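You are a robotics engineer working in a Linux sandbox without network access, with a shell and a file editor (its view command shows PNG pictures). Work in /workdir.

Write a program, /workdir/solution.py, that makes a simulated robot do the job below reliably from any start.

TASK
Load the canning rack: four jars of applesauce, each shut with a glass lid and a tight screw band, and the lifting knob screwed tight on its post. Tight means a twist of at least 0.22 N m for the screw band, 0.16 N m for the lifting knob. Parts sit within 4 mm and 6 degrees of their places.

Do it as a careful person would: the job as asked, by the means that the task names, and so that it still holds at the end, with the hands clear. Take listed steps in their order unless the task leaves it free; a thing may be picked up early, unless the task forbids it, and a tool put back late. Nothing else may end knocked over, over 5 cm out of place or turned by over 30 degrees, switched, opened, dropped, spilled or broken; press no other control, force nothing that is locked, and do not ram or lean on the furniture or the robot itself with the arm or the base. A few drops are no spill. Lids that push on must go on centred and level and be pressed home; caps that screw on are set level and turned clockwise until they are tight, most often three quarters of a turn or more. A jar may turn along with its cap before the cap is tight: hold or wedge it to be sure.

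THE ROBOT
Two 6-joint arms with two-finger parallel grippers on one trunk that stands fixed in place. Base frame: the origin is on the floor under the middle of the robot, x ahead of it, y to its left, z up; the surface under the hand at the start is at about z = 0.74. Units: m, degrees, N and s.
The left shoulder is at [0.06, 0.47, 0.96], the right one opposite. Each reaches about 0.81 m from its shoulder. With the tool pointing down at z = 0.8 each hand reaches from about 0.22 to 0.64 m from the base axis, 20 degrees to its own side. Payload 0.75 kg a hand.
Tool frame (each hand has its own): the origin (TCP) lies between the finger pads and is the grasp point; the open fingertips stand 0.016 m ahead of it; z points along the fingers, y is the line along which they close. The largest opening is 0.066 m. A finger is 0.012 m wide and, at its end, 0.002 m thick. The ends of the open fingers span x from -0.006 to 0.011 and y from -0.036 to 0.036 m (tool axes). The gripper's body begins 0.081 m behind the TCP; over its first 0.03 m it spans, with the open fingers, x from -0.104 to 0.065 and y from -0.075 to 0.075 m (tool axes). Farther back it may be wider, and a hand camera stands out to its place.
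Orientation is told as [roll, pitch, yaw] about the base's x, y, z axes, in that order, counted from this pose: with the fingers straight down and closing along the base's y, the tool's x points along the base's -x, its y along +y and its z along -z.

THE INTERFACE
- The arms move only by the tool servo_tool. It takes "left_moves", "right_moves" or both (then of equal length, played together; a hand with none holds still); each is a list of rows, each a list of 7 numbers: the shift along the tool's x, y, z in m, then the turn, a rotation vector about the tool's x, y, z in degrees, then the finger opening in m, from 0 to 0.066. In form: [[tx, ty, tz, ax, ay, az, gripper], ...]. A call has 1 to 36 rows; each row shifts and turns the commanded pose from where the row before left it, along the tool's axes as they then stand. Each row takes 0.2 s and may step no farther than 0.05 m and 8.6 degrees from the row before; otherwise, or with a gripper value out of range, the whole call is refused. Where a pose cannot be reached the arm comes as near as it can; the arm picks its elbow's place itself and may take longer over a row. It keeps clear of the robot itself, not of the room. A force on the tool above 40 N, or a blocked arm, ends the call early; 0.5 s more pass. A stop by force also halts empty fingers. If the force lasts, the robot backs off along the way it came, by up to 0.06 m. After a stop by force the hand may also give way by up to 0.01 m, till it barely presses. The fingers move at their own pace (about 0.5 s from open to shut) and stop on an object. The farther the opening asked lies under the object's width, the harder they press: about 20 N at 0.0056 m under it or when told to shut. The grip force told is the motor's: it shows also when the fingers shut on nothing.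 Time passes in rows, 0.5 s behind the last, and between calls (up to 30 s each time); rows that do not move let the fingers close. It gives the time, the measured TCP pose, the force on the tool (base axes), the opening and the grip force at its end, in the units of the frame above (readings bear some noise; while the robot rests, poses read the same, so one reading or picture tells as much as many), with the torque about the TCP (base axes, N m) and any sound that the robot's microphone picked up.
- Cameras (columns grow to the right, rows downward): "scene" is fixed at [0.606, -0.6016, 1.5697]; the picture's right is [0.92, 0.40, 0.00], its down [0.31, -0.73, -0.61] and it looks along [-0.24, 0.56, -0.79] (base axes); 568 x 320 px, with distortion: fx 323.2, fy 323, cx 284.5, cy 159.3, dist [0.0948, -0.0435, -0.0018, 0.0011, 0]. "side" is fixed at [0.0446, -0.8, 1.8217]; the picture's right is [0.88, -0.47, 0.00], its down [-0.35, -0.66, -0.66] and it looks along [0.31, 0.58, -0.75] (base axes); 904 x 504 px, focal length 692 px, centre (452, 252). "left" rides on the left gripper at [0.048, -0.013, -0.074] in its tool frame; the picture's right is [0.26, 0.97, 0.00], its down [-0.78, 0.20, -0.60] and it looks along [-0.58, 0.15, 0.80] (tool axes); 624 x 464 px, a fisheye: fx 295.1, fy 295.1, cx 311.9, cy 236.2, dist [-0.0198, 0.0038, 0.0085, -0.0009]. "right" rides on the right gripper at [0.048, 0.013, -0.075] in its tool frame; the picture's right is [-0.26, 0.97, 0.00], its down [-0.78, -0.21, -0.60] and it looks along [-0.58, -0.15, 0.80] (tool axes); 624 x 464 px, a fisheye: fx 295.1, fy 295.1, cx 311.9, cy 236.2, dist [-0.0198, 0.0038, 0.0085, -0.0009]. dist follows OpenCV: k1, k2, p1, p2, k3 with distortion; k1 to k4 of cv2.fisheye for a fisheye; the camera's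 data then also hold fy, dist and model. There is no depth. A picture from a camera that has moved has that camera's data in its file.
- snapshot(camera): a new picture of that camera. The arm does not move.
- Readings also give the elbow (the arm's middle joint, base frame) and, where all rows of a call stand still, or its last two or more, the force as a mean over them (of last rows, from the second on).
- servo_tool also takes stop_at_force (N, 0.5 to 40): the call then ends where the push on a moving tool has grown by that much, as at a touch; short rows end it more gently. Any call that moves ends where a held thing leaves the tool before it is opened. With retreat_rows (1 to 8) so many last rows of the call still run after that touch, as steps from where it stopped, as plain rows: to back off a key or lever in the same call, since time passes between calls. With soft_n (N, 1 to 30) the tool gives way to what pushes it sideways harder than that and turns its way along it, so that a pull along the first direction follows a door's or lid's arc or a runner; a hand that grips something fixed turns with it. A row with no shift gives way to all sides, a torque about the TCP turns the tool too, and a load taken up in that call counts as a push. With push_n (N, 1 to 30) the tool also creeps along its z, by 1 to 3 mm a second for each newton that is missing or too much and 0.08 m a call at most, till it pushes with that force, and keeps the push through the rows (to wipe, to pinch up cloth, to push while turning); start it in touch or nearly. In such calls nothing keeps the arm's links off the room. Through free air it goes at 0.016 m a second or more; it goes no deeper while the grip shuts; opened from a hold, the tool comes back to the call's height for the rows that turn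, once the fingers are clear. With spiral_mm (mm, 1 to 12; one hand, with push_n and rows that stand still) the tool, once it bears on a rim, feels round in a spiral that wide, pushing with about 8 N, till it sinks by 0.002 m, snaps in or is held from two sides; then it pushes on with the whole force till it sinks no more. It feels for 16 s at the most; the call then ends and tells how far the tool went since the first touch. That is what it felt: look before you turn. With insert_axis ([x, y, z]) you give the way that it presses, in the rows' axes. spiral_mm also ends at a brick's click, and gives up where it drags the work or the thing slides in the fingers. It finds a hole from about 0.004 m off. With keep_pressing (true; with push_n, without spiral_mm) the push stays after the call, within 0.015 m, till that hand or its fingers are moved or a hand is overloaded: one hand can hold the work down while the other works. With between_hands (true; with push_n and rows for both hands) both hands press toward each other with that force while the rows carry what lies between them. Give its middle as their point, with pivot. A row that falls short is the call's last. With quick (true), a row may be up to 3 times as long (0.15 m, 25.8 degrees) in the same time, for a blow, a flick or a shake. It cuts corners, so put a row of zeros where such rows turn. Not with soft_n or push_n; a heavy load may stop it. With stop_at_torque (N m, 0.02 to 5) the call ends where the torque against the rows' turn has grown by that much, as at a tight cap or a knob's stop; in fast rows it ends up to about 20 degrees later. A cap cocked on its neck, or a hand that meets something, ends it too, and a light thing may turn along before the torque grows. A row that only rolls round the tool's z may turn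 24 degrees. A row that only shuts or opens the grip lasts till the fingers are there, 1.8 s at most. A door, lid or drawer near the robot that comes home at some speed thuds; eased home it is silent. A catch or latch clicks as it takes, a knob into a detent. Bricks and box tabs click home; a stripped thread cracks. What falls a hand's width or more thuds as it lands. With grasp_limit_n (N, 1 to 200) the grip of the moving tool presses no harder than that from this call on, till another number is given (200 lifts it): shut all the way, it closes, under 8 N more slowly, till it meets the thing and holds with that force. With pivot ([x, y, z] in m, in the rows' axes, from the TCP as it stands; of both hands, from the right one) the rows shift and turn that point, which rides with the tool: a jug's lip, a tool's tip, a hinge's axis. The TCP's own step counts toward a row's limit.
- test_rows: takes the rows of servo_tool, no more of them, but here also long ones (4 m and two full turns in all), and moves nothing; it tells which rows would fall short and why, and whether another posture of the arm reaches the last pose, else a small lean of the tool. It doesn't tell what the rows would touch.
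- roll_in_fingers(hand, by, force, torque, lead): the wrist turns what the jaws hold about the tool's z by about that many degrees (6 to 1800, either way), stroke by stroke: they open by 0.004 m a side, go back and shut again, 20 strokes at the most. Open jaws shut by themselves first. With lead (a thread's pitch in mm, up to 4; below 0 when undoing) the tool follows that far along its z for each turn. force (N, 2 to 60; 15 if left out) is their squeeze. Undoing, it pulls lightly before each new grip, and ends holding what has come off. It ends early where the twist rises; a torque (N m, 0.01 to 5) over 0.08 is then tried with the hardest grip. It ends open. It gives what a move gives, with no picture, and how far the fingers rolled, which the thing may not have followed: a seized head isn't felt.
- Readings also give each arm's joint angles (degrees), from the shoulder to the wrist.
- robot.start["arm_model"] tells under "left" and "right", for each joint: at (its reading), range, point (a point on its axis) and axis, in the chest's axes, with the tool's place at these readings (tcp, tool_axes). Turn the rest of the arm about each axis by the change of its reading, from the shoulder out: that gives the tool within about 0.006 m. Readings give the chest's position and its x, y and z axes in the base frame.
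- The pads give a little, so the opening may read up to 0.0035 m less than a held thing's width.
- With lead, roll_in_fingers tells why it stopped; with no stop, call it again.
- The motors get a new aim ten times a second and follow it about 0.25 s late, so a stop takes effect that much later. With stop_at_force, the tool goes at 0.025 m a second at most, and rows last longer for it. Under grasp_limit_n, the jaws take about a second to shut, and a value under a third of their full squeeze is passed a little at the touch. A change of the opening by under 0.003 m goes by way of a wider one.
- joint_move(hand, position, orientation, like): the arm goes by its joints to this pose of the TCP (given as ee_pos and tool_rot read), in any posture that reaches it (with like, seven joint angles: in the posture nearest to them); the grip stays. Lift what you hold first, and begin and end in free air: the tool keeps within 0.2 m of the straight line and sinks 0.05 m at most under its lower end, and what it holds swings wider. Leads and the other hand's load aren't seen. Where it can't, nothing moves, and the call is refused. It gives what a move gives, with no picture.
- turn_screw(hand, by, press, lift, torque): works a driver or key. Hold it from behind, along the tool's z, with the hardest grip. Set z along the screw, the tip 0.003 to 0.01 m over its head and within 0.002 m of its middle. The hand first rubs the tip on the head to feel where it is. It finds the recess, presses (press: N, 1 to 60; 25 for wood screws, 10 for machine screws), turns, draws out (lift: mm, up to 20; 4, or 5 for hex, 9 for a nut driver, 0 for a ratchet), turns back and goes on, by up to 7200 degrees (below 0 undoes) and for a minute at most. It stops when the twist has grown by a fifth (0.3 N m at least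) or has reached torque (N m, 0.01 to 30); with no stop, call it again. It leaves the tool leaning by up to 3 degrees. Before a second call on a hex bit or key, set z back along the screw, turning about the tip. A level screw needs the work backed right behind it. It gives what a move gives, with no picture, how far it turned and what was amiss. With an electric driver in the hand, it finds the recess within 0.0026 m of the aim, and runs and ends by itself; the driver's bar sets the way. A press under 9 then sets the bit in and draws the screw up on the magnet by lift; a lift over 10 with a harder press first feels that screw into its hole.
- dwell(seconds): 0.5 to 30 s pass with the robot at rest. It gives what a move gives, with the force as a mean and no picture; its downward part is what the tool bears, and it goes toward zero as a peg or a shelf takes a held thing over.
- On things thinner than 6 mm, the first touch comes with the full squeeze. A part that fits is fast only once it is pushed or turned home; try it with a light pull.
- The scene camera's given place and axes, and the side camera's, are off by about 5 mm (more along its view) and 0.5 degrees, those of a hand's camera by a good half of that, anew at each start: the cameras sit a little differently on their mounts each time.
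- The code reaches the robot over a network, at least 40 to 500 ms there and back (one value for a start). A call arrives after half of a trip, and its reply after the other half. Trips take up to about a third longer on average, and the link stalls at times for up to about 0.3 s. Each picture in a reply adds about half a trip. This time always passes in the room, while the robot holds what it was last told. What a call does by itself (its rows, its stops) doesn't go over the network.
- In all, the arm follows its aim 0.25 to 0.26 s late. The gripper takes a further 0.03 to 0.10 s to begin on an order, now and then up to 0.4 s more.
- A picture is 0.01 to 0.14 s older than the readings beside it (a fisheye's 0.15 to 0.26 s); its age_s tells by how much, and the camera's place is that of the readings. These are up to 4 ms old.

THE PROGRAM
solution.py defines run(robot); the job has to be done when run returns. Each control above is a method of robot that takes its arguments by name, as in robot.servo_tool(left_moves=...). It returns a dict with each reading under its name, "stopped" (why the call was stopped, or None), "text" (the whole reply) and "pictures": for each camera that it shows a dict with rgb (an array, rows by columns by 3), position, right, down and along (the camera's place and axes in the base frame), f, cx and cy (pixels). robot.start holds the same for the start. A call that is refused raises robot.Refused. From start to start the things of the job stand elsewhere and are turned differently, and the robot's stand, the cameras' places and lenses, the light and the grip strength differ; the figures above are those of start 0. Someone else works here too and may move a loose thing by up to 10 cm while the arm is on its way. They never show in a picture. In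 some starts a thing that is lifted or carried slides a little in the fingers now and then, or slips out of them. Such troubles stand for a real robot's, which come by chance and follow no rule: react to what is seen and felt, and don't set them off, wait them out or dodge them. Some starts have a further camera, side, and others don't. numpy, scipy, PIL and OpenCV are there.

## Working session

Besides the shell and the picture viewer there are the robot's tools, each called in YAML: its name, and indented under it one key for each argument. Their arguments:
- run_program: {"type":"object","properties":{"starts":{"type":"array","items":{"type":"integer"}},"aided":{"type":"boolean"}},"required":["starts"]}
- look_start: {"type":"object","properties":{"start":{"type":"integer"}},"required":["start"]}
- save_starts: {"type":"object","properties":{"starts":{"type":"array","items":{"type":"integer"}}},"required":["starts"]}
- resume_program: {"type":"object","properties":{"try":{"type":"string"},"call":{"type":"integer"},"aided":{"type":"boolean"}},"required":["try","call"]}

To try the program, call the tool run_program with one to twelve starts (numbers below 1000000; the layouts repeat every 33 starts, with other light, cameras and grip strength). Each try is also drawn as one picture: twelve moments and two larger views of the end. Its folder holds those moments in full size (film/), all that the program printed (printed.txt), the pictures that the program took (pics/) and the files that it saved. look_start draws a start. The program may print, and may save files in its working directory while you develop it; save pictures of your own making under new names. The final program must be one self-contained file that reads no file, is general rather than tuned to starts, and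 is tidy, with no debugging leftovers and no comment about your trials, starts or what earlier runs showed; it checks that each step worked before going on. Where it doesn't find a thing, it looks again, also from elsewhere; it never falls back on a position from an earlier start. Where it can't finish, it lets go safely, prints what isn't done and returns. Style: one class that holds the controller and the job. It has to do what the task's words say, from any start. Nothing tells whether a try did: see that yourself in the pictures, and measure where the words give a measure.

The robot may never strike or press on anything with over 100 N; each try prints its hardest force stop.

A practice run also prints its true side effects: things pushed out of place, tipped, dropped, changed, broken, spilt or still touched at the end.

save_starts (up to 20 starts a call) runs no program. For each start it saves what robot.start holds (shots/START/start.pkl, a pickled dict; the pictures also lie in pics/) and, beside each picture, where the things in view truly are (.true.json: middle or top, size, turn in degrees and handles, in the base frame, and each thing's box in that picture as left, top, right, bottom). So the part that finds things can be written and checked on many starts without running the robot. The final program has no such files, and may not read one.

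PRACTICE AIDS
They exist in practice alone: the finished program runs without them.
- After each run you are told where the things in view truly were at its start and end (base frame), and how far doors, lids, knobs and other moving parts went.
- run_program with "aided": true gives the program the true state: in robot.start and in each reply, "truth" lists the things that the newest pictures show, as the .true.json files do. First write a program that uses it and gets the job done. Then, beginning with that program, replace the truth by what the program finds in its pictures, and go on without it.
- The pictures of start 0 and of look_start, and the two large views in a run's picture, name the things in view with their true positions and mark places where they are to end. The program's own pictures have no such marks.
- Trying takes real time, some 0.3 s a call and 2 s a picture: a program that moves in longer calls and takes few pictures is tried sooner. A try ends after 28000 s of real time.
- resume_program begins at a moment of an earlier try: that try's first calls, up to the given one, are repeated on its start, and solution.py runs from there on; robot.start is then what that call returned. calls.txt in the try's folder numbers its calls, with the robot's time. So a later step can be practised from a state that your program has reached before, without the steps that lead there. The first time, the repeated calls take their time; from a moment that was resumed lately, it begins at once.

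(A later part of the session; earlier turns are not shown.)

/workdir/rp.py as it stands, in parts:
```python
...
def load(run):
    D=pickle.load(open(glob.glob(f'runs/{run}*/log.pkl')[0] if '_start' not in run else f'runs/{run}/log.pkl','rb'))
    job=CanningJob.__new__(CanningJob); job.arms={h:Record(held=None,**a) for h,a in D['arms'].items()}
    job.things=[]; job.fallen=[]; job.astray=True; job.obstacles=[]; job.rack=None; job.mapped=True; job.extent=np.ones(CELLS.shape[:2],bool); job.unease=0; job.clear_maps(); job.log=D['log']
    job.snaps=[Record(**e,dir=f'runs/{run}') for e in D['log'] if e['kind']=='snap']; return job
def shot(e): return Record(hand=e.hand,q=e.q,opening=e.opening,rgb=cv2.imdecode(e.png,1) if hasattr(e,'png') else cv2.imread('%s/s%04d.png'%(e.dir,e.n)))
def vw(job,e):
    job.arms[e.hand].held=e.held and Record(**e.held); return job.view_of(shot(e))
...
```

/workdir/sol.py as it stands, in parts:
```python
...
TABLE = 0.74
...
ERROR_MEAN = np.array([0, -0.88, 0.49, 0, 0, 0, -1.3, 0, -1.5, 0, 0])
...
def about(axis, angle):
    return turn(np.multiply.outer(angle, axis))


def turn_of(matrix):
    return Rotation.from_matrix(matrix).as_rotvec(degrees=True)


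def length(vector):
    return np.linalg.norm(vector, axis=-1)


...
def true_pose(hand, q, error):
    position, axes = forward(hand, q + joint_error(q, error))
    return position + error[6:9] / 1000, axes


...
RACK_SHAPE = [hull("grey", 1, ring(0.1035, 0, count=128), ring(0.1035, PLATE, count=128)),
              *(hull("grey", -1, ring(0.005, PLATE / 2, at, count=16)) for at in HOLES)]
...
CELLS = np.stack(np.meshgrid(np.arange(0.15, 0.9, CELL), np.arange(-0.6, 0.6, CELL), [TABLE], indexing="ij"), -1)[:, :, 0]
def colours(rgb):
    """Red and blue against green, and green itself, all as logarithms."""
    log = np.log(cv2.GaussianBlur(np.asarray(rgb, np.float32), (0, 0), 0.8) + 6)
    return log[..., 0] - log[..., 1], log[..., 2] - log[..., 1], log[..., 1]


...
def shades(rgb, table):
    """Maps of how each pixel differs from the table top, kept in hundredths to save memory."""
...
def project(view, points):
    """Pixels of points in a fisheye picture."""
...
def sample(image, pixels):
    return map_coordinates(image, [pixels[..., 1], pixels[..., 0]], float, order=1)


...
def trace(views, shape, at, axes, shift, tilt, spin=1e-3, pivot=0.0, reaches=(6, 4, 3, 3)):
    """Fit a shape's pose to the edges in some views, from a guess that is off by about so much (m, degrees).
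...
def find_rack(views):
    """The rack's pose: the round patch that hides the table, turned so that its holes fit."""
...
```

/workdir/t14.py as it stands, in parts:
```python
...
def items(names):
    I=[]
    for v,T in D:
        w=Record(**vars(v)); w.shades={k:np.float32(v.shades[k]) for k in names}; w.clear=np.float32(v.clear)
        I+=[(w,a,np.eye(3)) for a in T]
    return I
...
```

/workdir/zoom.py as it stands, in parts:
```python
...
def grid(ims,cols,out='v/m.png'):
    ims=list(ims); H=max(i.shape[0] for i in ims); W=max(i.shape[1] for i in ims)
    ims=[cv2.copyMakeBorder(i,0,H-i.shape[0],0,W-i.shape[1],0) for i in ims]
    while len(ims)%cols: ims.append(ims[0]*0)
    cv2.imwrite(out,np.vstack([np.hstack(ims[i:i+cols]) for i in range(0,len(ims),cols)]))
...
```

run_program:
  starts: [231,236,238,240,241,246,248,250,252,254,259,262]
  aided: true

```text
start 231: the program ran to its end; ended at 2220 s after 983 calls; force stops 0; side effects: none; picture: runs/038_start231/film.png
truly, at the start (base frame, m): canning rack middle [0.555, -0.006, 0.798], turned -89.0 degrees; preserving jar middle [0.496, 0.163, 0.774], turned 93.0 degrees; glass lid middle [0.356, -0.13, 0.754], turned 86.0 degrees; preserving jar middle [0.48, 0.255, 0.774], turned -150.0 degrees; glass lid middle [0.36, -0.336, 0.746], turned 152.0 degrees; preserving jar middle [0.593, 0.188, 0.774], turned -144.0 degrees; glass lid middle [0.531, -0.169, 0.754], turned -123.0 degrees; preserving jar middle [0.369, 0.178, 0.774], turned -113.0 degrees; glass lid middle [0.625, -0.167, 0.754], turned 90.0 degrees; screw band middle [0.323, -0.257, 0.75], turned -94.0 degrees; screw band middle [0.44, -0.27, 0.75], turned 87.0 degrees; screw band middle [0.529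, -0.271, 0.75], turned -31.0 degrees; screw band middle [0.616, -0.289, 0.75], turned -93.0 degrees; lifting knob middle [0.367, -0.039, 0.757], turned 3.0 degrees; gear head middle [0.448, -0.385, 0.766], turned -90.0 degrees; motor unit middle [0.558, -0.38, 0.8], turned -90.0 degrees
truly, at the end (base frame, m): canning rack middle [0.46, 0.084, 0.798], turned -91.0 degrees; preserving jar middle [0.506, 0.035, 0.779], turned 37.0 degrees; glass lid middle [0.414, 0.131, 0.814], turned 151.0 degrees; preserving jar middle [0.414, 0.132, 0.779], turned 178.0 degrees; glass lid middle [0.506, 0.131, 0.814], turned -150.0 degrees; preserving jar middle [0.413, 0.037, 0.779], turned -52.0 degrees; glass lid middle [0.507, 0.035, 0.814], turned -138.0 degrees; preserving jar middle [0.507, 0.13, 0.779], turned -108.0 degrees; glass lid middle [0.413, 0.038, 0.814], turned -117.0 degrees; screw band middle [0.507, 0.13, 0.813], turned -130.0 degrees; screw band middle [0.506, 0.035, 0.813], turned -51.0 degrees; screw band middle [0.414, 0.132, 0.813], turned -149.0 degrees; screw band middle [0.413, 0.037, 0.813], turned -27.0 degrees; lifting knob middle [0.46, 0.084, 0.862], turned -13.0 degrees; mashing paddle middle [0.405, -0.468, 0.757], turned 110.0 degrees; gear head middle [0.448, -0.385, 0.766], turned -90.0 degrees
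END [] calls 983 troubles 2

start 236: the program ran to its end; ended at 1903 s after 805 calls; force stops 0; side effects: none; picture: runs/038_start236/film.png
truly, at the start (base frame, m): canning rack middle [0.475, 0.066, 0.798], turned -89.0 degrees; preserving jar middle [0.29, 0.061, 0.774], turned 56.0 degrees; glass lid middle [0.296, -0.072, 0.748], turned -146.0 degrees; preserving jar middle [0.314, 0.232, 0.774], turned -9.0 degrees; glass lid middle [0.3, -0.209, 0.746], turned -81.0 degrees; preserving jar middle [0.48, 0.248, 0.774], turned 120.0 degrees; glass lid middle [0.412, -0.113, 0.754], turned 176.0 degrees; preserving jar middle [0.585, 0.313, 0.774], turned -167.0 degrees; glass lid middle [0.587, -0.145, 0.754], turned 34.0 degrees; screw band middle [0.32, -0.322, 0.75], turned 38.0 degrees; screw band middle [0.386, -0.229, 0.75], turned -91.0 degrees; screw band middle [0.489, -0.212, 0.75], turned 106.0 degrees; screw band middle [0.674, -0.249, 0.75], turned -129.0 degrees; lifting knob middle [0.317, 0.141, 0.757], turned -28.0 degrees; gear head middle [0.398, -0.335, 0.766], turned -90.0 degrees; lid board middle [0.46, -0.12, 0.744], turned 90.0 degrees
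truly, at the end (base frame, m): canning rack middle [0.464, 0.083, 0.798], turned -96.0 degrees; preserving jar middle [0.506, 0.03, 0.779], turned 54.0 degrees; glass lid middle [0.516, 0.123, 0.814], turned -38.0 degrees; preserving jar middle [0.412, 0.042, 0.779], turned -35.0 degrees; glass lid middle [0.506, 0.03, 0.814], turned -52.0 degrees; preserving jar middle [0.516, 0.124, 0.779], turned -161.0 degrees; glass lid middle [0.412, 0.041, 0.814], turned -170.0 degrees; preserving jar middle [0.423, 0.134, 0.779], turned 168.0 degrees; glass lid middle [0.423, 0.134, 0.814], turned 79.0 degrees; screw band middle [0.516, 0.124, 0.813], turned 120.0 degrees; screw band middle [0.412, 0.042, 0.813], turned 164.0 degrees; screw band middle [0.506, 0.03, 0.813], turned 33.0 degrees; screw band middle [0.423, 0.134, 0.813], turned -171.0 degrees; lifting knob middle [0.464, 0.083, 0.862], turned -32.0 degrees; mashing paddle middle [0.356, -0.418, 0.757], turned 110.0 degrees; gear head middle [0.398, -0.335, 0.766], turned -90.0 degrees
END [] calls 805 troubles 1

start 238: the program ran to its end; ended at 2631 s after 940 calls; force stops 0; side effects: none; picture: runs/038_start238/film.png
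truly, at the start (base frame, m): canning rack middle [0.606, -0.051, 0.798], turned -89.0 degrees; preserving jar middle [0.578, 0.127, 0.774], turned 82.0 degrees; glass lid middle [0.371, -0.284, 0.746], turned -122.0 degrees; preserving jar middle [0.455, 0.204, 0.774], turned 66.0 degrees; glass lid middle [0.604, -0.23, 0.754], turned 160.0 degrees; preserving jar middle [0.706, 0.207, 0.774], turned -59.0 degrees; glass lid middle [0.423, -0.049, 0.746], turned 145.0 degrees; preserving jar middle [0.59, 0.213, 0.774], turned -108.0 degrees; glass lid middle [0.713, -0.238, 0.753], turned -166.0 degrees; screw band middle [0.386, -0.426, 0.75], turned 162.0 degrees; screw band middle [0.489, -0.336, 0.75], turned -38.0 degrees; screw band middle [0.581, -0.334, 0.75], turned 76.0 degrees; screw band middle [0.685, -0.346, 0.75], turned 35.0 degrees; lifting knob middle [0.454, 0.106, 0.757], turned -95.0 degrees; lid board middle [0.558, -0.217, 0.744], turned 90.0 degrees; gear head middle [0.498, -0.435, 0.766], turned -90.0 degrees
truly, at the end (base frame, m): canning rack middle [0.449, -0.072, 0.798], turned -94.0 degrees; preserving jar middle [0.493, -0.122, 0.779], turned 180.0 degrees; glass lid middle [0.493, -0.121, 0.814], turned 0.0 degrees; preserving jar middle [0.406, -0.022, 0.779], turned 46.0 degrees; glass lid middle [0.399, -0.116, 0.814], turned 177.0 degrees; preserving jar middle [0.5, -0.029, 0.779], turned -108.0 degrees; glass lid middle [0.406, -0.022, 0.814], turned 160.0 degrees; preserving jar middle [0.399, -0.116, 0.779], turned -151.0 degrees; glass lid middle [0.499, -0.028, 0.814], turned -173.0 degrees; screw band middle [0.493, -0.122, 0.813], turned -112.0 degrees; screw band middle [0.406, -0.022, 0.813], turned -134.0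 degrees; screw band middle [0.399, -0.116, 0.813], turned 59.0 degrees; screw band middle [0.5, -0.029, 0.813], turned 20.0 degrees; lifting knob middle [0.449, -0.072, 0.862], turned -120.0 degrees; gear head middle [0.498, -0.435, 0.766], turned -90.0 degrees; mashing paddle middle [0.456, -0.518, 0.757], turned 110.0 degrees
END [] calls 940 troubles 1

start 240: the program ran to its end; ended at 2213 s after 891 calls; force stops 0; side effects: none; picture: runs/038_start240/film.png
truly, at the start (base frame, m): canning rack middle [0.508, 0.007, 0.798], turned -89.0 degrees; preserving jar middle [0.494, 0.188, 0.774], turned -92.0 degrees; glass lid middle [0.335, -0.19, 0.752], turned 19.0 degrees; preserving jar middle [0.343, 0.317, 0.774], turned -111.0 degrees; glass lid middle [0.32, -0.085, 0.746], turned 92.0 degrees; preserving jar middle [0.338, 0.008, 0.774], turned -52.0 degrees; glass lid middle [0.729, -0.297, 0.746], turned 155.0 degrees; preserving jar middle [0.588, 0.193, 0.774], turned -119.0 degrees; glass lid middle [0.646, -0.175, 0.753], turned -44.0 degrees; screw band middle [0.319, -0.314, 0.75], turned -161.0 degrees; screw band middle [0.413, -0.29, 0.75], turned -4.0 degrees; screw band middle [0.531, -0.287, 0.75], turned 86.0 degrees; screw band middle [0.615, -0.259, 0.75], turned -1.0 degrees; lifting knob middle [0.413, 0.189, 0.757], turned -64.0 degrees; lid board middle [0.491, -0.166, 0.744], turned 90.0 degrees; gear head middle [0.448, -0.385, 0.766], turned -90.0 degrees
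truly, at the end (base frame, m): canning rack middle [0.447, 0.071, 0.798], turned -91.0 degrees; preserving jar middle [0.496, 0.116, 0.779], turned -177.0 degrees; glass lid middle [0.496, 0.117, 0.814], turned -8.0 degrees; preserving jar middle [0.4, 0.026, 0.779], turned -147.0 degrees; glass lid middle [0.493, 0.025, 0.814], turned 122.0 degrees; preserving jar middle [0.493, 0.024, 0.779], turned -26.0 degrees; glass lid middle [0.4, 0.026, 0.814], turned -175.0 degrees; preserving jar middle [0.402, 0.118, 0.779], turned -143.0 degrees; glass lid middle [0.402, 0.119, 0.814], turned -21.0 degrees; screw band middle [0.493, 0.024, 0.813], turned 157.0 degrees; screw band middle [0.496, 0.116, 0.813], turned 94.0 degrees; screw band middle [0.402, 0.118, 0.813], turned 171.0 degrees; screw band middle [0.4, 0.026, 0.813], turned -100.0 degrees; lifting knob middle [0.447, 0.071, 0.862], turned -44.0 degrees; mashing paddle middle [0.406, -0.468, 0.757], turned 110.0 degrees; gear head middle [0.448, -0.385, 0.766], turned -90.0 degrees
END [] calls 891 troubles 2

start 241: the program ran to its end; ended at 1936 s after 804 calls; force stops 0; side effects: none; picture: runs/038_start241/film.png
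truly, at the start (base frame, m): canning rack middle [0.541, 0.099, 0.798], turned -86.0 degrees; preserving jar middle [0.376, 0.29, 0.774], turned -169.0 degrees; glass lid middle [0.34, 0.005, 0.746], turned -136.0 degrees; preserving jar middle [0.387, 0.399, 0.774], turned 142.0 degrees; glass lid middle [0.335, -0.265, 0.746], turned -97.0 degrees; preserving jar middle [0.637, 0.33, 0.774], turned -179.0 degrees; glass lid middle [0.367, 0.095, 0.746], turned -128.0 degrees; preserving jar middle [0.536, 0.263, 0.774], turned -85.0 degrees; glass lid middle [0.625, -0.067, 0.754], turned 90.0 degrees; screw band middle [0.362, -0.185, 0.75], turned 80.0 degrees; screw band middle [0.452, -0.192, 0.75], turned -41.0 degrees; screw band middle [0.547, -0.203, 0.75], turned 102.0 degrees; screw band middle [0.636, -0.239, 0.75], turned 169.0 degrees; lifting knob middle [0.343, 0.186, 0.757], turned 21.0 degrees; gear head middle [0.448, -0.285, 0.766], turned -90.0 degrees; lid board middle [0.508, -0.067, 0.744], turned 90.0 degrees
truly, at the end (base frame, m): canning rack middle [0.496, 0.133, 0.798], turned -88.0 degrees; preserving jar middle [0.545, 0.087, 0.779], turned -160.0 degrees; glass lid middle [0.544, 0.088, 0.814], turned -120.0 degrees; preserving jar middle [0.451, 0.084, 0.779], turned 162.0 degrees; glass lid middle [0.542, 0.18, 0.814], turned -40.0 degrees; preserving jar middle [0.449, 0.179, 0.779], turned 144.0 degrees; glass lid middle [0.451, 0.084, 0.814], turned -50.0 degrees; preserving jar middle [0.542, 0.18, 0.779], turned -107.0 degrees; glass lid middle [0.448, 0.179, 0.814], turned 103.0 degrees; screw band middle [0.542, 0.18, 0.813], turned 5.0 degrees; screw band middle [0.545, 0.087, 0.813], turned -108.0 degrees; screw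 band middle [0.451, 0.084, 0.813], turned 165.0 degrees; screw band middle [0.449, 0.179, 0.813], turned -131.0 degrees; lifting knob middle [0.496, 0.133, 0.862], turned 34.0 degrees; drive rod middle [0.373, -0.575, 0.787], turned 90.0 degrees; mashing paddle middle [0.405, -0.368, 0.757], turned 110.0 degrees
END [] calls 804 troubles 2

start 246: the program ran to its end; ended at 1925 s after 810 calls; force stops 0; side effects: none; picture: runs/038_start246/film.png
truly, at the start (base frame, m): canning rack middle [0.516, 0.09, 0.798], turned -91.0 degrees; preserving jar middle [0.529, 0.283, 0.774], turned 104.0 degrees; glass lid middle [0.352, 0.02, 0.746], turned 152.0 degrees; preserving jar middle [0.355, 0.317, 0.774], turned 68.0 degrees; glass lid middle [0.659, -0.084, 0.753], turned 72.0 degrees; preserving jar middle [0.341, 0.209, 0.774], turned -131.0 degrees; glass lid middle [0.538, -0.12, 0.752], turned -38.0 degrees; preserving jar middle [0.642, 0.303, 0.774], turned -143.0 degrees; glass lid middle [0.704, -0.17, 0.746], turned -154.0 degrees; screw band middle [0.334, -0.26, 0.75], turned 80.0 degrees; screw band middle [0.427, -0.156, 0.75], turned -91.0 degrees; screw band middle [0.569, -0.203, 0.75], turned -1.0 degrees; screw band middle [0.729, -0.274, 0.75], turned 154.0 degrees; lifting knob middle [0.357, 0.108, 0.757], turned 154.0 degrees; lid board middle [0.504, -0.075, 0.744], turned 90.0 degrees; gear head middle [0.448, -0.285, 0.766], turned -90.0 degrees
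truly, at the end (base frame, m): canning rack middle [0.49, 0.113, 0.798], turned -94.0 degrees; preserving jar middle [0.441, 0.07, 0.779], turned 121.0 degrees; glass lid middle [0.536, 0.064, 0.814], turned 173.0 degrees; preserving jar middle [0.54, 0.156, 0.779], turned 98.0 degrees; glass lid middle [0.448, 0.163, 0.814], turned 76.0 degrees; preserving jar middle [0.535, 0.063, 0.779], turned -97.0 degrees; glass lid middle [0.541, 0.156, 0.814], turned -12.0 degrees; preserving jar middle [0.448, 0.163, 0.779], turned -176.0 degrees; glass lid middle [0.44, 0.07, 0.814], turned -97.0 degrees; screw band middle [0.535, 0.063, 0.813], turned 7.0 degrees; screw band middle [0.54, 0.156, 0.813], turned -40.0 degrees; screw band middle [0.441, 0.07, 0.813], turned 48.0 degrees; screw band middle [0.448, 0.163, 0.813], turned 127.0 degrees; lifting knob middle [0.49, 0.113, 0.862], turned 173.0 degrees; drive rod middle [0.373, -0.575, 0.787], turned 90.0 degrees; mashing paddle middle [0.405, -0.368, 0.757], turned 110.0 degrees
END [] calls 810 troubles 0

start 248: the program ran to its end; ended at 2129 s after 929 calls; force stops 0; side effects: none; picture: runs/038_start248/film.png
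truly, at the start (base frame, m): canning rack middle [0.495, -0.049, 0.798], turned -89.0 degrees; preserving jar middle [0.439, 0.205, 0.774], turned -149.0 degrees; glass lid middle [0.409, -0.308, 0.746], turned 154.0 degrees; preserving jar middle [0.321, 0.19, 0.774], turned 121.0 degrees; glass lid middle [0.292, -0.169, 0.753], turned -45.0 degrees; preserving jar middle [0.536, 0.121, 0.774], turned -127.0 degrees; glass lid middle [0.404, -0.206, 0.754], turned -172.0 degrees; preserving jar middle [0.618, 0.213, 0.774], turned 115.0 degrees; glass lid middle [0.556, -0.206, 0.754], turned 91.0 degrees; screw band middle [0.282, -0.362, 0.75], turned 79.0 degrees; screw band middle [0.307, 0.034, 0.75], turned -130.0 degrees; screw band middle [0.527, -0.337, 0.75], turned -120.0 degrees; screw band middle [0.624, -0.305, 0.75], turned 37.0 degrees; lifting knob middle [0.43, 0.119, 0.757], turned -172.0 degrees; motor unit middle [0.508, -0.43, 0.8], turned -90.0 degrees; gear head middle [0.398, -0.435, 0.766], turned -90.0 degrees
truly, at the end (base frame, m): canning rack middle [0.434, -0.065, 0.798], turned -92.0 degrees; preserving jar middle [0.479, -0.114, 0.779], turned -158.0 degrees; glass lid middle [0.483, -0.019, 0.814], turned 160.0 degrees; preserving jar middle [0.482, -0.019, 0.779], turned 71.0 degrees; glass lid middle [0.386, -0.11, 0.814], turned -99.0 degrees; preserving jar middle [0.389, -0.016, 0.779], turned -136.0 degrees; glass lid middle [0.479, -0.113, 0.814], turned -125.0 degrees; preserving jar middle [0.386, -0.111, 0.779], turned 40.0 degrees; glass lid middle [0.389, -0.015, 0.814], turned 145.0 degrees; screw band middle [0.482, -0.019, 0.813], turned -4.0 degrees; screw band middle [0.389, -0.016, 0.813], turned 140.0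 degrees; screw band middle [0.386, -0.111, 0.813], turned -26.0 degrees; screw band middle [0.479, -0.114, 0.813], turned 8.0 degrees; lifting knob middle [0.434, -0.065, 0.862], turned 114.0 degrees; gear head middle [0.398, -0.435, 0.766], turned -90.0 degrees; mashing paddle middle [0.355, -0.518, 0.757], turned 110.0 degrees
END [] calls 929 troubles 2

start 250: the program ran to its end; ended at 2081 s after 921 calls; force stops 0; side effects: none; picture: runs/038_start250/film.png
truly, at the start (base frame, m): canning rack middle [0.486, 0.048, 0.798], turned -88.0 degrees; preserving jar middle [0.324, 0.279, 0.774], turned 164.0 degrees; glass lid middle [0.612, -0.151, 0.753], turned 133.0 degrees; preserving jar middle [0.325, 0.153, 0.774], turned 115.0 degrees; glass lid middle [0.421, -0.133, 0.754], turned -93.0 degrees; preserving jar middle [0.594, 0.252, 0.774], turned -6.0 degrees; glass lid middle [0.338, -0.124, 0.754], turned -170.0 degrees; preserving jar middle [0.487, 0.268, 0.774], turned 53.0 degrees; glass lid middle [0.313, 0.025, 0.746], turned 16.0 degrees; screw band middle [0.301, -0.296, 0.75], turned 90.0 degrees; screw band middle [0.328, -0.213, 0.75], turned 92.0 degrees; screw band middle [0.454, -0.216, 0.75], turned 71.0 degrees; screw band middle [0.681, -0.254, 0.75], turned -52.0 degrees; lifting knob middle [0.583, 0.328, 0.757], turned -95.0 degrees; gear head middle [0.398, -0.335, 0.766], turned -90.0 degrees; motor unit middle [0.508, -0.33, 0.8], turned -90.0 degrees
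truly, at the end (base frame, m): canning rack middle [0.453, 0.08, 0.798], turned -100.0 degrees; preserving jar middle [0.399, 0.042, 0.779], turned 138.0 degrees; glass lid middle [0.414, 0.134, 0.814], turned 161.0 degrees; preserving jar middle [0.491, 0.026, 0.779], turned 104.0 degrees; glass lid middle [0.4, 0.041, 0.814], turned -94.0 degrees; preserving jar middle [0.415, 0.134, 0.779], turned -39.0 degrees; glass lid middle [0.508, 0.118, 0.814], turned -159.0 degrees; preserving jar middle [0.507, 0.118, 0.779], turned 25.0 degrees; glass lid middle [0.492, 0.026, 0.814], turned 27.0 degrees; screw band middle [0.399, 0.042, 0.813], turned 20.0 degrees; screw band middle [0.491, 0.026, 0.813], turned 15.0 degrees; screw band middle [0.507, 0.118, 0.813], turned -19.0 degrees; screw band middle [0.415, 0.134, 0.813], turned -23.0 degrees; lifting knob middle [0.453, 0.08, 0.862], turned -141.0 degrees; mashing paddle middle [0.355, -0.418, 0.757], turned 110.0 degrees; gear head middle [0.398, -0.335, 0.766], turned -90.0 degrees
END [] calls 921 troubles 1

start 252: the program ran to its end; ended at 2180 s after 978 calls; force stops 0; side effects: none; picture: runs/038_start252/film.png
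truly, at the start (base frame, m): canning rack middle [0.559, 0.005, 0.798], turned -90.0 degrees; preserving jar middle [0.462, 0.19, 0.774], turned 114.0 degrees; glass lid middle [0.404, -0.157, 0.754], turned 89.0 degrees; preserving jar middle [0.349, 0.136, 0.774], turned 97.0 degrees; glass lid middle [0.553, -0.169, 0.754], turned 176.0 degrees; preserving jar middle [0.623, 0.192, 0.774], turned -124.0 degrees; glass lid middle [0.306, -0.131, 0.746], turned 55.0 degrees; preserving jar middle [0.62, 0.281, 0.774], turned -164.0 degrees; glass lid middle [0.755, -0.298, 0.746], turned -166.0 degrees; screw band middle [0.362, -0.26, 0.75], turned 74.0 degrees; screw band middle [0.298, 0.052, 0.75], turned -171.0 degrees; screw band middle [0.361, -0.376, 0.75], turned 92.0 degrees; screw band middle [0.661, -0.305, 0.75], turned -64.0 degrees; lifting knob middle [0.439, 0.27, 0.757], turned -176.0 degrees; gear head middle [0.448, -0.385, 0.766], turned -90.0 degrees; lid board middle [0.521, -0.159, 0.744], turned 89.0 degrees
truly, at the end (base frame, m): canning rack middle [0.467, 0.095, 0.798], turned -92.0 degrees; preserving jar middle [0.517, 0.14, 0.779], turned 87.0 degrees; glass lid middle [0.514, 0.047, 0.814], turned 123.0 degrees; preserving jar middle [0.513, 0.046, 0.779], turned 108.0 degrees; glass lid middle [0.421, 0.05, 0.814], turned -160.0 degrees; preserving jar middle [0.42, 0.05, 0.779], turned -128.0 degrees; glass lid middle [0.517, 0.14, 0.814], turned 102.0 degrees; preserving jar middle [0.422, 0.143, 0.779], turned -143.0 degrees; glass lid middle [0.422, 0.142, 0.814], turned -108.0 degrees; screw band middle [0.513, 0.046, 0.813], turned 1.0 degrees; screw band middle [0.42, 0.05, 0.813], turned 70.0 degrees; screw band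 middle [0.517, 0.14, 0.813], turned 12.0 degrees; screw band middle [0.422, 0.143, 0.813], turned -53.0 degrees; lifting knob middle [0.467, 0.095, 0.862], turned -164.0 degrees; mashing paddle middle [0.406, -0.468, 0.757], turned 110.0 degrees; gear head middle [0.448, -0.385, 0.766], turned -90.0 degrees
END [] calls 978 troubles 4

start 254: the program ran to its end; ended at 2094 s after 793 calls; force stops 0; side effects: none; picture: runs/038_start254/film.png
truly, at the start (base frame, m): canning rack middle [0.514, 0.023, 0.798], turned -106.0 degrees; preserving jar middle [0.347, 0.279, 0.774], turned -138.0 degrees; glass lid middle [0.341, 0.006, 0.746], turned -170.0 degrees; preserving jar middle [0.328, 0.178, 0.774], turned -27.0 degrees; glass lid middle [0.519, -0.176, 0.754], turned -146.0 degrees; preserving jar middle [0.576, 0.254, 0.774], turned -112.0 degrees; glass lid middle [0.38, -0.178, 0.754], turned -169.0 degrees; preserving jar middle [0.485, 0.237, 0.774], turned -21.0 degrees; glass lid middle [0.62, -0.167, 0.754], turned 150.0 degrees; screw band middle [0.369, -0.276, 0.75], turned -128.0 degrees; screw band middle [0.456, -0.261, 0.75], turned 93.0 degrees; screw band middle [0.564, -0.3, 0.75], turned 106.0 degrees; screw band middle [0.677, -0.258, 0.75], turned 86.0 degrees; lifting knob middle [0.319, 0.086, 0.757], turned 27.0 degrees; gear head middle [0.448, -0.385, 0.766], turned -90.0 degrees; lid board middle [0.488, -0.161, 0.744], turned 90.0 degrees
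truly, at the end (base frame, m): canning rack middle [0.453, 0.081, 0.798], turned -109.0 degrees; preserving jar middle [0.513, 0.109, 0.779], turned 159.0 degrees; glass lid middle [0.394, 0.053, 0.814], turned -172.0 degrees; preserving jar middle [0.482, 0.021, 0.779], turned -40.0 degrees; glass lid middle [0.483, 0.021, 0.814], turned -129.0 degrees; preserving jar middle [0.424, 0.14, 0.779], turned -135.0 degrees; glass lid middle [0.514, 0.109, 0.814], turned 162.0 degrees; preserving jar middle [0.394, 0.053, 0.779], turned -73.0 degrees; glass lid middle [0.424, 0.14, 0.814], turned -176.0 degrees; screw band middle [0.482, 0.021, 0.813], turned 151.0 degrees; screw band middle [0.513, 0.109, 0.813], turned -19.0 degrees; screw band middle [0.424, 0.14, 0.813], turned 53.0 degrees; screw band middle [0.394, 0.053, 0.813], turned 18.0 degrees; lifting knob middle [0.453, 0.081, 0.862], turned 15.0 degrees; mashing paddle middle [0.405, -0.468, 0.757], turned 110.0 degrees; gear head middle [0.448, -0.385, 0.766], turned -90.0 degrees
END [] calls 793 troubles 1

start 259: the program ran to its end; ended at 1082 s after 498 calls; force stops 0; side effects: none; picture: runs/038_start259/film.png
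truly, at the start (base frame, m): canning rack middle [0.49, 0.013, 0.798], turned -86.0 degrees; preserving jar middle [0.332, 0.089, 0.774], turned 91.0 degrees; glass lid middle [0.314, -0.093, 0.746], turned -70.0 degrees; preserving jar middle [0.317, 0.188, 0.774], turned 12.0 degrees; glass lid middle [0.409, -0.172, 0.754], turned 11.0 degrees; preserving jar middle [0.58, 0.238, 0.774], turned -89.0 degrees; glass lid middle [0.497, -0.167, 0.754], turned 90.0 degrees; preserving jar middle [0.429, 0.186, 0.774], turned -95.0 degrees; glass lid middle [0.57, -0.199, 0.754], turned 36.0 degrees; screw band middle [0.304, -0.324, 0.75], turned -67.0 degrees; screw band middle [0.411, -0.291, 0.75], turned -108.0 degrees; screw band middle [0.527, -0.285, 0.75], turned 98.0 degrees; screw band middle [0.651, -0.332, 0.75], turned 66.0 degrees; lifting knob middle [0.287, 0.001, 0.757], turned -52.0 degrees; gear head middle [0.398, -0.385, 0.766], turned -90.0 degrees; motor unit middle [0.508, -0.38, 0.8], turned -90.0 degrees
truly, at the end (base frame, m): canning rack middle [0.49, 0.013, 0.798], turned -86.0 degrees; preserving jar middle [0.332, 0.089, 0.774], turned 91.0 degrees; glass lid middle [0.314, -0.093, 0.746], turned -70.0 degrees; preserving jar middle [0.317, 0.188, 0.774], turned 12.0 degrees; glass lid middle [0.409, -0.172, 0.754], turned 11.0 degrees; preserving jar middle [0.58, 0.238, 0.774], turned -89.0 degrees; glass lid middle [0.497, -0.167, 0.754], turned 90.0 degrees; preserving jar middle [0.429, 0.186, 0.774], turned -95.0 degrees; glass lid middle [0.57, -0.199, 0.754], turned 36.0 degrees; screw band middle [0.304, -0.324, 0.75], turned -67.0 degrees; screw band middle [0.411, -0.291, 0.75], turned -108.0 degrees; screw band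 middle [0.527, -0.285, 0.75], turned 98.0 degrees; screw band middle [0.651, -0.332, 0.75], turned 66.0 degrees; lifting knob middle [0.287, 0.001, 0.757], turned -52.0 degrees; mashing paddle middle [0.355, -0.468, 0.757], turned 110.0 degrees; gear head middle [0.398, -0.385, 0.766], turned -90.0 degrees
Not done: 4 jars are not shut and loaded; the knob is not tight (the rack is not found)
END ['4 jars are not shut and loaded', 'the knob is not tight'] calls 498 troubles 13

start 262: the program ran to its end; ended at 1908 s after 747 calls; force stops 0; side effects: none; picture: runs/038_start262/film.png
truly, at the start (base frame, m): canning rack middle [0.485, 0.042, 0.798], turned -88.0 degrees; preserving jar middle [0.479, 0.233, 0.774], turned 93.0 degrees; glass lid middle [0.327, 0.027, 0.746], turned -161.0 degrees; preserving jar middle [0.35, 0.271, 0.774], turned -90.0 degrees; glass lid middle [0.311, -0.134, 0.754], turned 84.0 degrees; preserving jar middle [0.596, 0.232, 0.774], turned 57.0 degrees; glass lid middle [0.497, -0.117, 0.754], turned 90.0 degrees; preserving jar middle [0.325, 0.123, 0.774], turned -163.0 degrees; glass lid middle [0.6, -0.159, 0.752], turned 31.0 degrees; screw band middle [0.304, -0.291, 0.75], turned 157.0 degrees; screw band middle [0.323, -0.204, 0.75], turned -178.0 degrees; screw band middle [0.488, -0.227, 0.75], turned 83.0 degrees; screw band middle [0.627, -0.269, 0.75], turned -132.0 degrees; lifting knob middle [0.28, 0.234, 0.757], turned -110.0 degrees; gear head middle [0.398, -0.335, 0.766], turned -90.0 degrees; motor unit middle [0.508, -0.33, 0.8], turned -90.0 degrees
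truly, at the end (base frame, m): canning rack middle [0.456, 0.078, 0.798], turned -94.0 degrees; preserving jar middle [0.505, 0.121, 0.779], turned 36.0 degrees; glass lid middle [0.506, 0.121, 0.814], turned -163.0 degrees; preserving jar middle [0.406, 0.035, 0.779], turned -128.0 degrees; glass lid middle [0.499, 0.027, 0.814], turned 78.0 degrees; preserving jar middle [0.411, 0.128, 0.779], turned 52.0 degrees; glass lid middle [0.406, 0.035, 0.814], turned 96.0 degrees; preserving jar middle [0.499, 0.027, 0.779], turned -171.0 degrees; glass lid middle [0.412, 0.128, 0.814], turned 72.0 degrees; screw band middle [0.411, 0.128, 0.813], turned 141.0 degrees; screw band middle [0.406, 0.035, 0.813], turned 39.0 degrees; screw band middle [0.499, 0.027, 0.813], turned -7.0 degrees; screw band middle [0.505, 0.121, 0.813], turned -152.0 degrees; lifting knob middle [0.456, 0.078, 0.862], turned -106.0 degrees; mashing paddle middle [0.356, -0.418, 0.757], turned 110.0 degrees; gear head middle [0.398, -0.335, 0.766], turned -90.0 degrees
END [] calls 747 troubles 0
```

```bash
cd /workdir; grep "TROUBLE\|lose\|REFUSED\|STOP.*force\|TEXT\|sits False" runs/038_*/ev.txt | grep -v start259 | sed 's/runs.038_start//; s/.ev.txt//' | cut -c1-150; head -8 runs/038_start259/ev.txt | cut -c1-200
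```

```text
231:  60   150   lose knob[ 0.364 -0.04   0.74 ]
231: 701  1576  TROUBLE the right hand has missed the shut
231: 714  1596   lose banded[ 0.342 -0.03   0.741]
231: 714  1596  TROUBLE the banded is not where it was
236: 224   540   lose lid[0.307 0.331 0.744]
236: 228   549   lose lid[0.307 0.331 0.744]
236: 228   549  TROUBLE the lid is not where it was
236: 266   626   lose lidded[ 0.424 -0.159  0.74 ]
238:  71   216   lose jar[0.591 0.211 0.74 ]
238: 151   437   lose band[ 0.385 -0.428  0.74 ]
238: 151   437   lose band[ 0.385 -0.428  0.74 ]
238: 151   437  TROUBLE the band is not where it was
238: 191   536   lose lid[ 0.397 -0.163  0.746]
238: 191   536   lose lidded[ 0.403 -0.273  0.74 ]
238: 191   536   lose lid[ 0.353 -0.184  0.745]
240: 271   657  TROUBLE stopped in row 11 (right hand): the held thing left the tool; the commanded pose is now the measured one
240: 342   845  TROUBLE stopped in row 14 (left hand): the held thing left the tool; the commanded pose is now the measured one
241:  64   170   lose lid[ 0.334 -0.266  0.74 ]
241:  66   174   lose lid[ 0.334 -0.266  0.74 ]
241:  66   174  TROUBLE the lid is not where it was
241: 104   253   lose lidded[0.382 0.143 0.74 ]
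241: 590  1424   sits False lid 0.81 [13.3 -1.2 24.6] lean7.1 err[ 1.9 -0.5 -4.2] tilt0
241: 685  1656    TEXT left hand out of reach, approached as far as the arm can: row 11 (row 11: the arm would meet the robot's body; short by 0.007 m
241: 685  1656  TROUBLE a pose is out of reach
248: 596  1340   lose band[ 0.524 -0.34   0.74 ]
248: 596  1340  TROUBLE the band has been moved
248: 740  1695  TROUBLE the thread does not get tight
250:  67   167   lose jar[0.494 0.27  0.74 ]
250: 111   279   lose jar[0.489 0.268 0.74 ]
250: 195   464   sits False band 0.96 [ 6.3 -0.4 18.7] lean5.9 err[ 0.1 -1.5 -2.6] tilt9
250: 203   480   sits False band 1.00 [ 7.9 -0.4 17.2] lean13.1 err[ 1.1 -1.9 -2.4] tilt13
250: 206   485  TROUBLE the band has slipped in the fingers
252: 215   497  TROUBLE stopped in row 11 (left hand): the held thing left the tool; the commanded pose is now the measured one
252: 328   735   lose band[ 0.36  -0.377  0.74 ]
252: 328   735  TROUBLE the band has been moved
252: 513  1158   lose lid[ 0.301 -0.096  0.745]
252: 517  1165   lose lid[ 0.301 -0.096  0.745]
252: 517  1165  TROUBLE the lid is not where it was
252: 798  1778  TROUBLE stopped in row 13 (right hand): the held thing left the tool; the commanded pose is now the measured one
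254: 200   538   lose jar[0.347 0.28  0.74 ]
254: 200   538  TROUBLE the jar has been moved
   0     0  survey
  36    77  TROUBLE the rack is not found
  36    77  recover
  40   104  survey
  74   178  TROUBLE the rack is not found
  74   178  recover
  78   186   roll l 28 q6 0 T 0.03 z1.0391 F [2.1, -3.2, 0.4] 0.066 False
  78   186  survey
```

```bash
cd /workdir && cat > t76.py <<'E'
from rp import *
job=load('038_start259'); print({h:(np.round(a.table,2),a.error.round(1)) for h,a in job.arms.items()})
E=job.snaps[:16]; V=[vw(job,e) for e in E]
f=find_rack(V); print(f.at,turn_of(f.axes),f.score,f.seen)
g=trace(V,RACK_SHAPE,np.array([.49,.013,TABLE]),about(Z,4),(0.005,0.005,0.001),0.1,4); print(g.at,turn_of(g.axes),g.score,g.seen)
ims=[]
for i in (3,4,7,11,12,15):
    v=V[i]; ims.append(np.vstack([cv2.resize(x,None,fx=.45,fy=.45,interpolation=3) for x in (cv2.cvtColor(v.rgb,4),np.dstack([np.uint8(np.clip(v.shades[s]*2.5,0,255)) for s in('grey','bare','orange')]))]))
grid(ims,6)
E
python t76.py
```

```text
{'left': (array([ 0.04, -0.15,  4.72], dtype=float32), array([-1.8, -0.9,  0.5,  5.5, -0.3,  3.8, -1.6, -2.9, -1.6,  0.2,  0.1])), 'right': (array([-0.02, -0.24,  4.77], dtype=float32), array([-0.7, -0.8,  0.3,  2.4, -1.2, -4.1, -5. , -1.2, -1.9,  0. , -0.1]))}
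[ 0.146  -0.4813  0.7401] [  0.0015  -0.0013 -44.1782] 0.11067739490435397 0.1074540174249758
[0.4904 0.0114 0.7411] [-0.0444  0.0011  4.0643] 0.42154231413071674 0.6590232281119714
```

View /workdir/v/m.png

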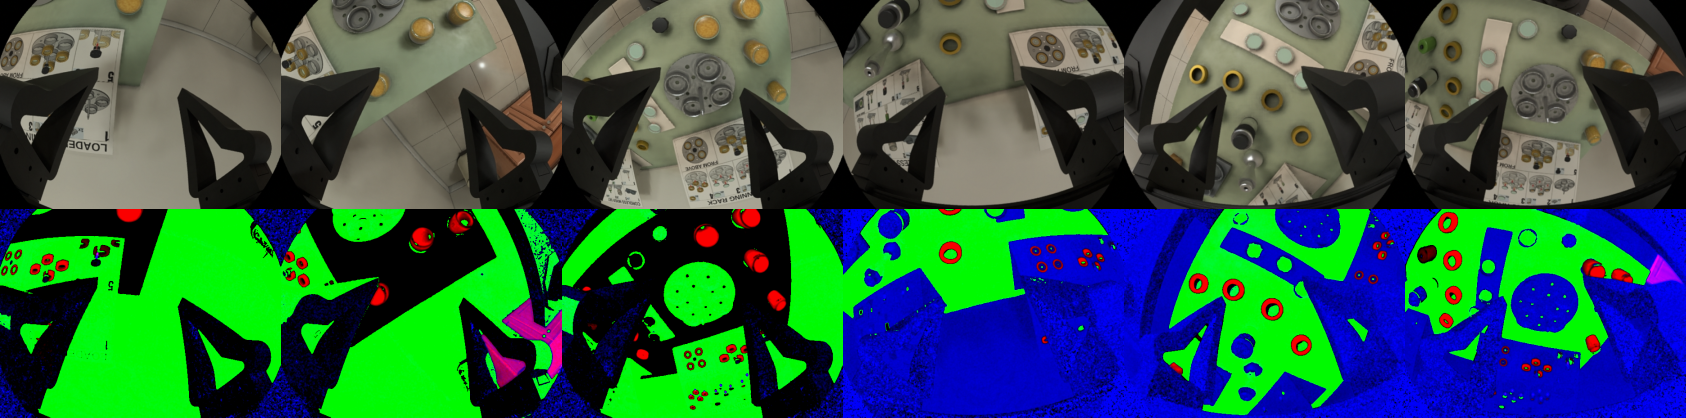

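```bash
cd /workdir && cat > t77.py <<'E'
from rp import *
from multiprocessing import Pool
MID=CELLS[52:212:2,80:328:2].reshape(-1,3)
def tc(rgbs,pixels,need):
    red,blue,light=np.hstack([[sample(l,p) for l in colours(r)] for r,p in zip(rgbs,pixels)])
    green=(light>np.log(55))&(light<np.log(245))
    if need: green&=(red+blue<-.1)&(red<.15)
    counts,reds,blues=np.histogram2d(red[green],blue[green],bins=80,range=((-.55,.25),(-.55,.25)))
    c=cv2.GaussianBlur(counts,(0,0),2); i,j=np.unravel_index(c.argmax(),c.shape)
    near=np.hypot(red-reds[i]-.005,blue-blues[j]-.005)<.05
    I,J=np.indices(c.shape); second=c[np.hypot(I-i,J-j)>9].max()/c.max()
    return [np.median(l[green&near]) for l in (red,blue,light)]+[second]
def one(d):
    try: job=load(d[5:])
    except Exception: return []
    out=[]
    for h,arm in job.arms.items():
        E=[e for e in job.snaps[:16] if e.hand==h]
        if len(E)<8 or arm.table is None: continue
        R=[shot(e).rgb for e in E]; P=[]
        for e in E:
            p,a=true_pose(h,e.q,ERROR_MEAN); P.append(project(arm.camera,(MID-p)@a))
        out.append((d[5:],h,np.array(arm.table),np.array(tc(R,P,0))))
    return out
if __name__=='__main__':
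    print(MID.min(0),MID.max(0))
    R=sum(Pool(2).map(one,sorted(glob.glob('runs/03[1-8]_*')),1),[]); print(len(R))
    D=np.array([r[3][:3]-r[2] for r in R]); N=np.array([r[3] for r in R]); print('median',np.median(D,0),'sd',np.median(abs(D-np.median(D,0)),0)*1.5); print('range',N.min(0),N.max(0),'sum',(N[:,0]+N[:,1]).min(),(N[:,0]+N[:,1]).max())
    for r,d in zip(R,D):
        if length(d[:2])>.025 or abs(d[2])>.2 or r[3][3]>.35: print(r[0],r[1],r[2].round(2),r[3].round(2))
E
time python t77.py
```

```text
[ 0.28 -0.4   0.74] [0.675 0.215 0.74 ]
178
median [-0.0002  0.0027  0.0368] sd [0.0033 0.0028 0.0266]
range [-0.1626 -0.2756  4.6771  0.159 ] [ 0.1235 -0.0545  5.2659  0.6998] sum -0.3077115780879687 -0.1386701654107676
031_start103 right [-0.06 -0.19  4.92] [-0.06 -0.19  5.    0.35]
031_start107 left [-0.06 -0.12  4.87] [-0.06 -0.12  4.88  0.7 ]
031_start107 right [-0.09 -0.11  4.88] [-0.09 -0.11  4.92  0.44]
031_start109 left [-0.08 -0.14  4.95] [-0.08 -0.13  5.    0.43]
031_start114 left [-0.09 -0.11  5.22] [-0.09 -0.11  5.27  0.38]
031_start120 left [-0.04 -0.16  5.09] [-0.04 -0.16  5.1   0.37]
031_start125 left [-0.   -0.22  4.79] [-0.01 -0.22  4.85  0.4 ]
031_start127 left [-0.02 -0.23  4.82] [-0.   -0.24  4.82  0.42]
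031_start129 left [-0.04 -0.21  5.16] [-0.04 -0.22  5.18  0.4 ]
031_start131 left [-0.1  -0.14  4.99] [-0.1  -0.14  5.04  0.46]
031_start152 left [-0.05 -0.17  5.1 ] [-0.05 -0.17  5.14  0.48]
032_start35 left [-0.08 -0.11  4.98] [-0.08 -0.11  4.97  0.43]
032_start35 right [-0.09 -0.11  4.82] [-0.09 -0.11  4.85  0.38]
032_start44 left [-0.04 -0.18  5.05] [-0.04 -0.17  5.06  0.48]
032_start46 left [-0.06 -0.2   4.78] [-0.03 -0.21  4.78  0.38]
032_start49 left [-0.08 -0.13  5.01] [-0.08 -0.13  5.01  0.47]
032_start51 left [-0.07 -0.14  4.99] [-0.07 -0.14  4.99  0.42]
032_start55 right [-0.08 -0.18  4.81] [-0.08 -0.18  4.86  0.38]
032_start57 left [-0.05 -0.21  5.04] [-0.04 -0.21  5.05  0.68]
032_start57 right [-0.04 -0.23  4.93] [-0.02 -0.23  5.    0.6 ]
032_start58 left [-0.11 -0.1   5.14] [-0.12 -0.1   5.16  0.35]
032_start60 left [-0.08 -0.21  4.94] [-0.1  -0.21  4.98  0.4 ]
033_start46 left [-0.06 -0.2   4.78] [-0.03 -0.21  4.78  0.38]
033_start51 left [-0.07 -0.14  4.99] [-0.07 -0.14  4.99  0.42]
033_start58 left [-0.11 -0.1   5.14] [-0.12 -0.1   5.16  0.35]
033_start60 left [-0.08 -0.21  4.95] [-0.1  -0.21  4.98  0.4 ]
033_start64 left [-0.08 -0.16  4.97] [-0.09 -0.16  4.98  0.36]
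033_start68 left [-0.03 -0.19  5.05] [-0.04 -0.19  5.05  0.45]
033_start68 right [-0.07 -0.19  5.02] [-0.07 -0.19  5.06  0.45]
033_start69 left [-0.06 -0.15  4.91] [-0.07 -0.14  4.93  0.36]
033_start72 left [-0.02 -0.22  5.1 ] [-0.02 -0.22  5.12  0.38]
033_start77 left [-0.08 -0.14  5.  ] [-0.09 -0.14  5.02  0.48]
034_start134 left [-0.07 -0.12  5.12] [-0.07 -0.11  5.13  0.46]
034_start134 right [-0.06 -0.13  4.85] [-0.06 -0.13  4.88  0.41]
034_start148 left [-0.02 -0.22  4.95] [-0.02 -0.22  4.95  0.44]
034_start157 left [-0.1  -0.13  5.09] [-0.1  -0.13  5.11  0.4 ]
035_start134 left [-0.07 -0.12  5.12] [-0.07 -0.11  5.13  0.46]
035_start134 right [-0.06 -0.13  4.85] [-0.06 -0.13  4.88  0.41]
035_start135 left [-0.01 -0.21  4.98] [-0.02 -0.2   5.01  0.4 ]
035_start138 left [-0.06 -0.19  5.02] [-0.06 -0.18  5.04  0.36]
035_start143 left [-0.07 -0.15  4.97] [-0.08 -0.15  5.01  0.46]
035_start156 left [-0.07 -0.13  5.  ] [-0.07 -0.13  5.01  0.46]
035_start156 right [-0.06 -0.17  5.01] [-0.06 -0.16  5.07  0.36]
035_start159 left [-0.04 -0.18  4.89] [-0.05 -0.17  4.93  0.42]
036_start165 left [-0.1  -0.15  4.97] [-0.1  -0.14  5.04  0.36]
036_start174 left [-0.07 -0.14  4.92] [-0.08 -0.13  4.92  0.43]
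036_start177 left [-0.07 -0.16  4.93] [-0.07 -0.16  4.98  0.36]
036_start180 left [-0.06 -0.16  4.99] [-0.07 -0.15  5.02  0.45]
036_start183 left [-0.05 -0.2   5.1 ] [-0.05 -0.2   5.12  0.44]
036_start183 right [-0.14 -0.15  4.99] [-0.13 -0.15  5.06  0.36]
036_start186 left [-0.07 -0.19  5.03] [-0.07 -0.19  5.05  0.36]
036_start189 left [-0.09 -0.13  4.84] [-0.09 -0.12  4.87  0.39]
036_start192 left [-0.06 -0.15  4.95] [-0.07 -0.15  4.98  0.41]
036_start196 left [-0.06 -0.12  5.05] [-0.07 -0.12  5.08  0.4 ]
037_start198 left [-0.08 -0.16  5.04] [-0.08 -0.15  5.06  0.4 ]
037_start201 left [-0.03 -0.21  5.  ] [-0.04 -0.21  5.03  0.48]
037_start201 right [-0.08 -0.18  4.95] [-0.08 -0.18  4.97  0.38]
037_start205 left [-0.07 -0.18  5.  ] [-0.07 -0.17  5.06  0.51]
037_start205 right [-0.08 -0.18  4.94] [-0.07 -0.17  5.05  0.36]
037_start208 left [-0.04 -0.18  4.99] [-0.04 -0.18  5.08  0.44]
037_start214 left [-0.07 -0.1   4.88] [-0.08 -0.1   4.88  0.41]
037_start217 left [-0.05 -0.23  4.86] [-0.06 -0.23  4.86  0.46]
037_start223 left [-0.01 -0.19  4.85] [-0.01 -0.19  4.88  0.41]
037_start223 right [-0.02 -0.2   4.85] [-0.02 -0.19  4.94  0.37]
037_start230 left [-0.04 -0.18  5.01] [-0.04 -0.18  5.07  0.56]
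038_start240 left [-0.05 -0.15  5.  ] [-0.05 -0.14  5.    0.4 ]
038_start241 left [-0.04 -0.15  5.09] [-0.05 -0.14  5.14  0.49]
038_start246 left [-0.   -0.18  4.87] [-0.01 -0.18  4.93  0.44]
038_start250 left [-0.09 -0.1   4.81] [-0.09 -0.1   4.81  0.41]
038_start252 left [-0.02 -0.18  5.09] [-0.02 -0.18  5.1   0.42]
038_start259 left [ 0.04 -0.15  4.72] [-0.04 -0.24  4.89  0.43]
038_start262 left [-0.06 -0.13  5.14] [-0.07 -0.13  5.15  0.37]
real	0m25.631s
user	0m26.071s
sys	0m2.739s
```

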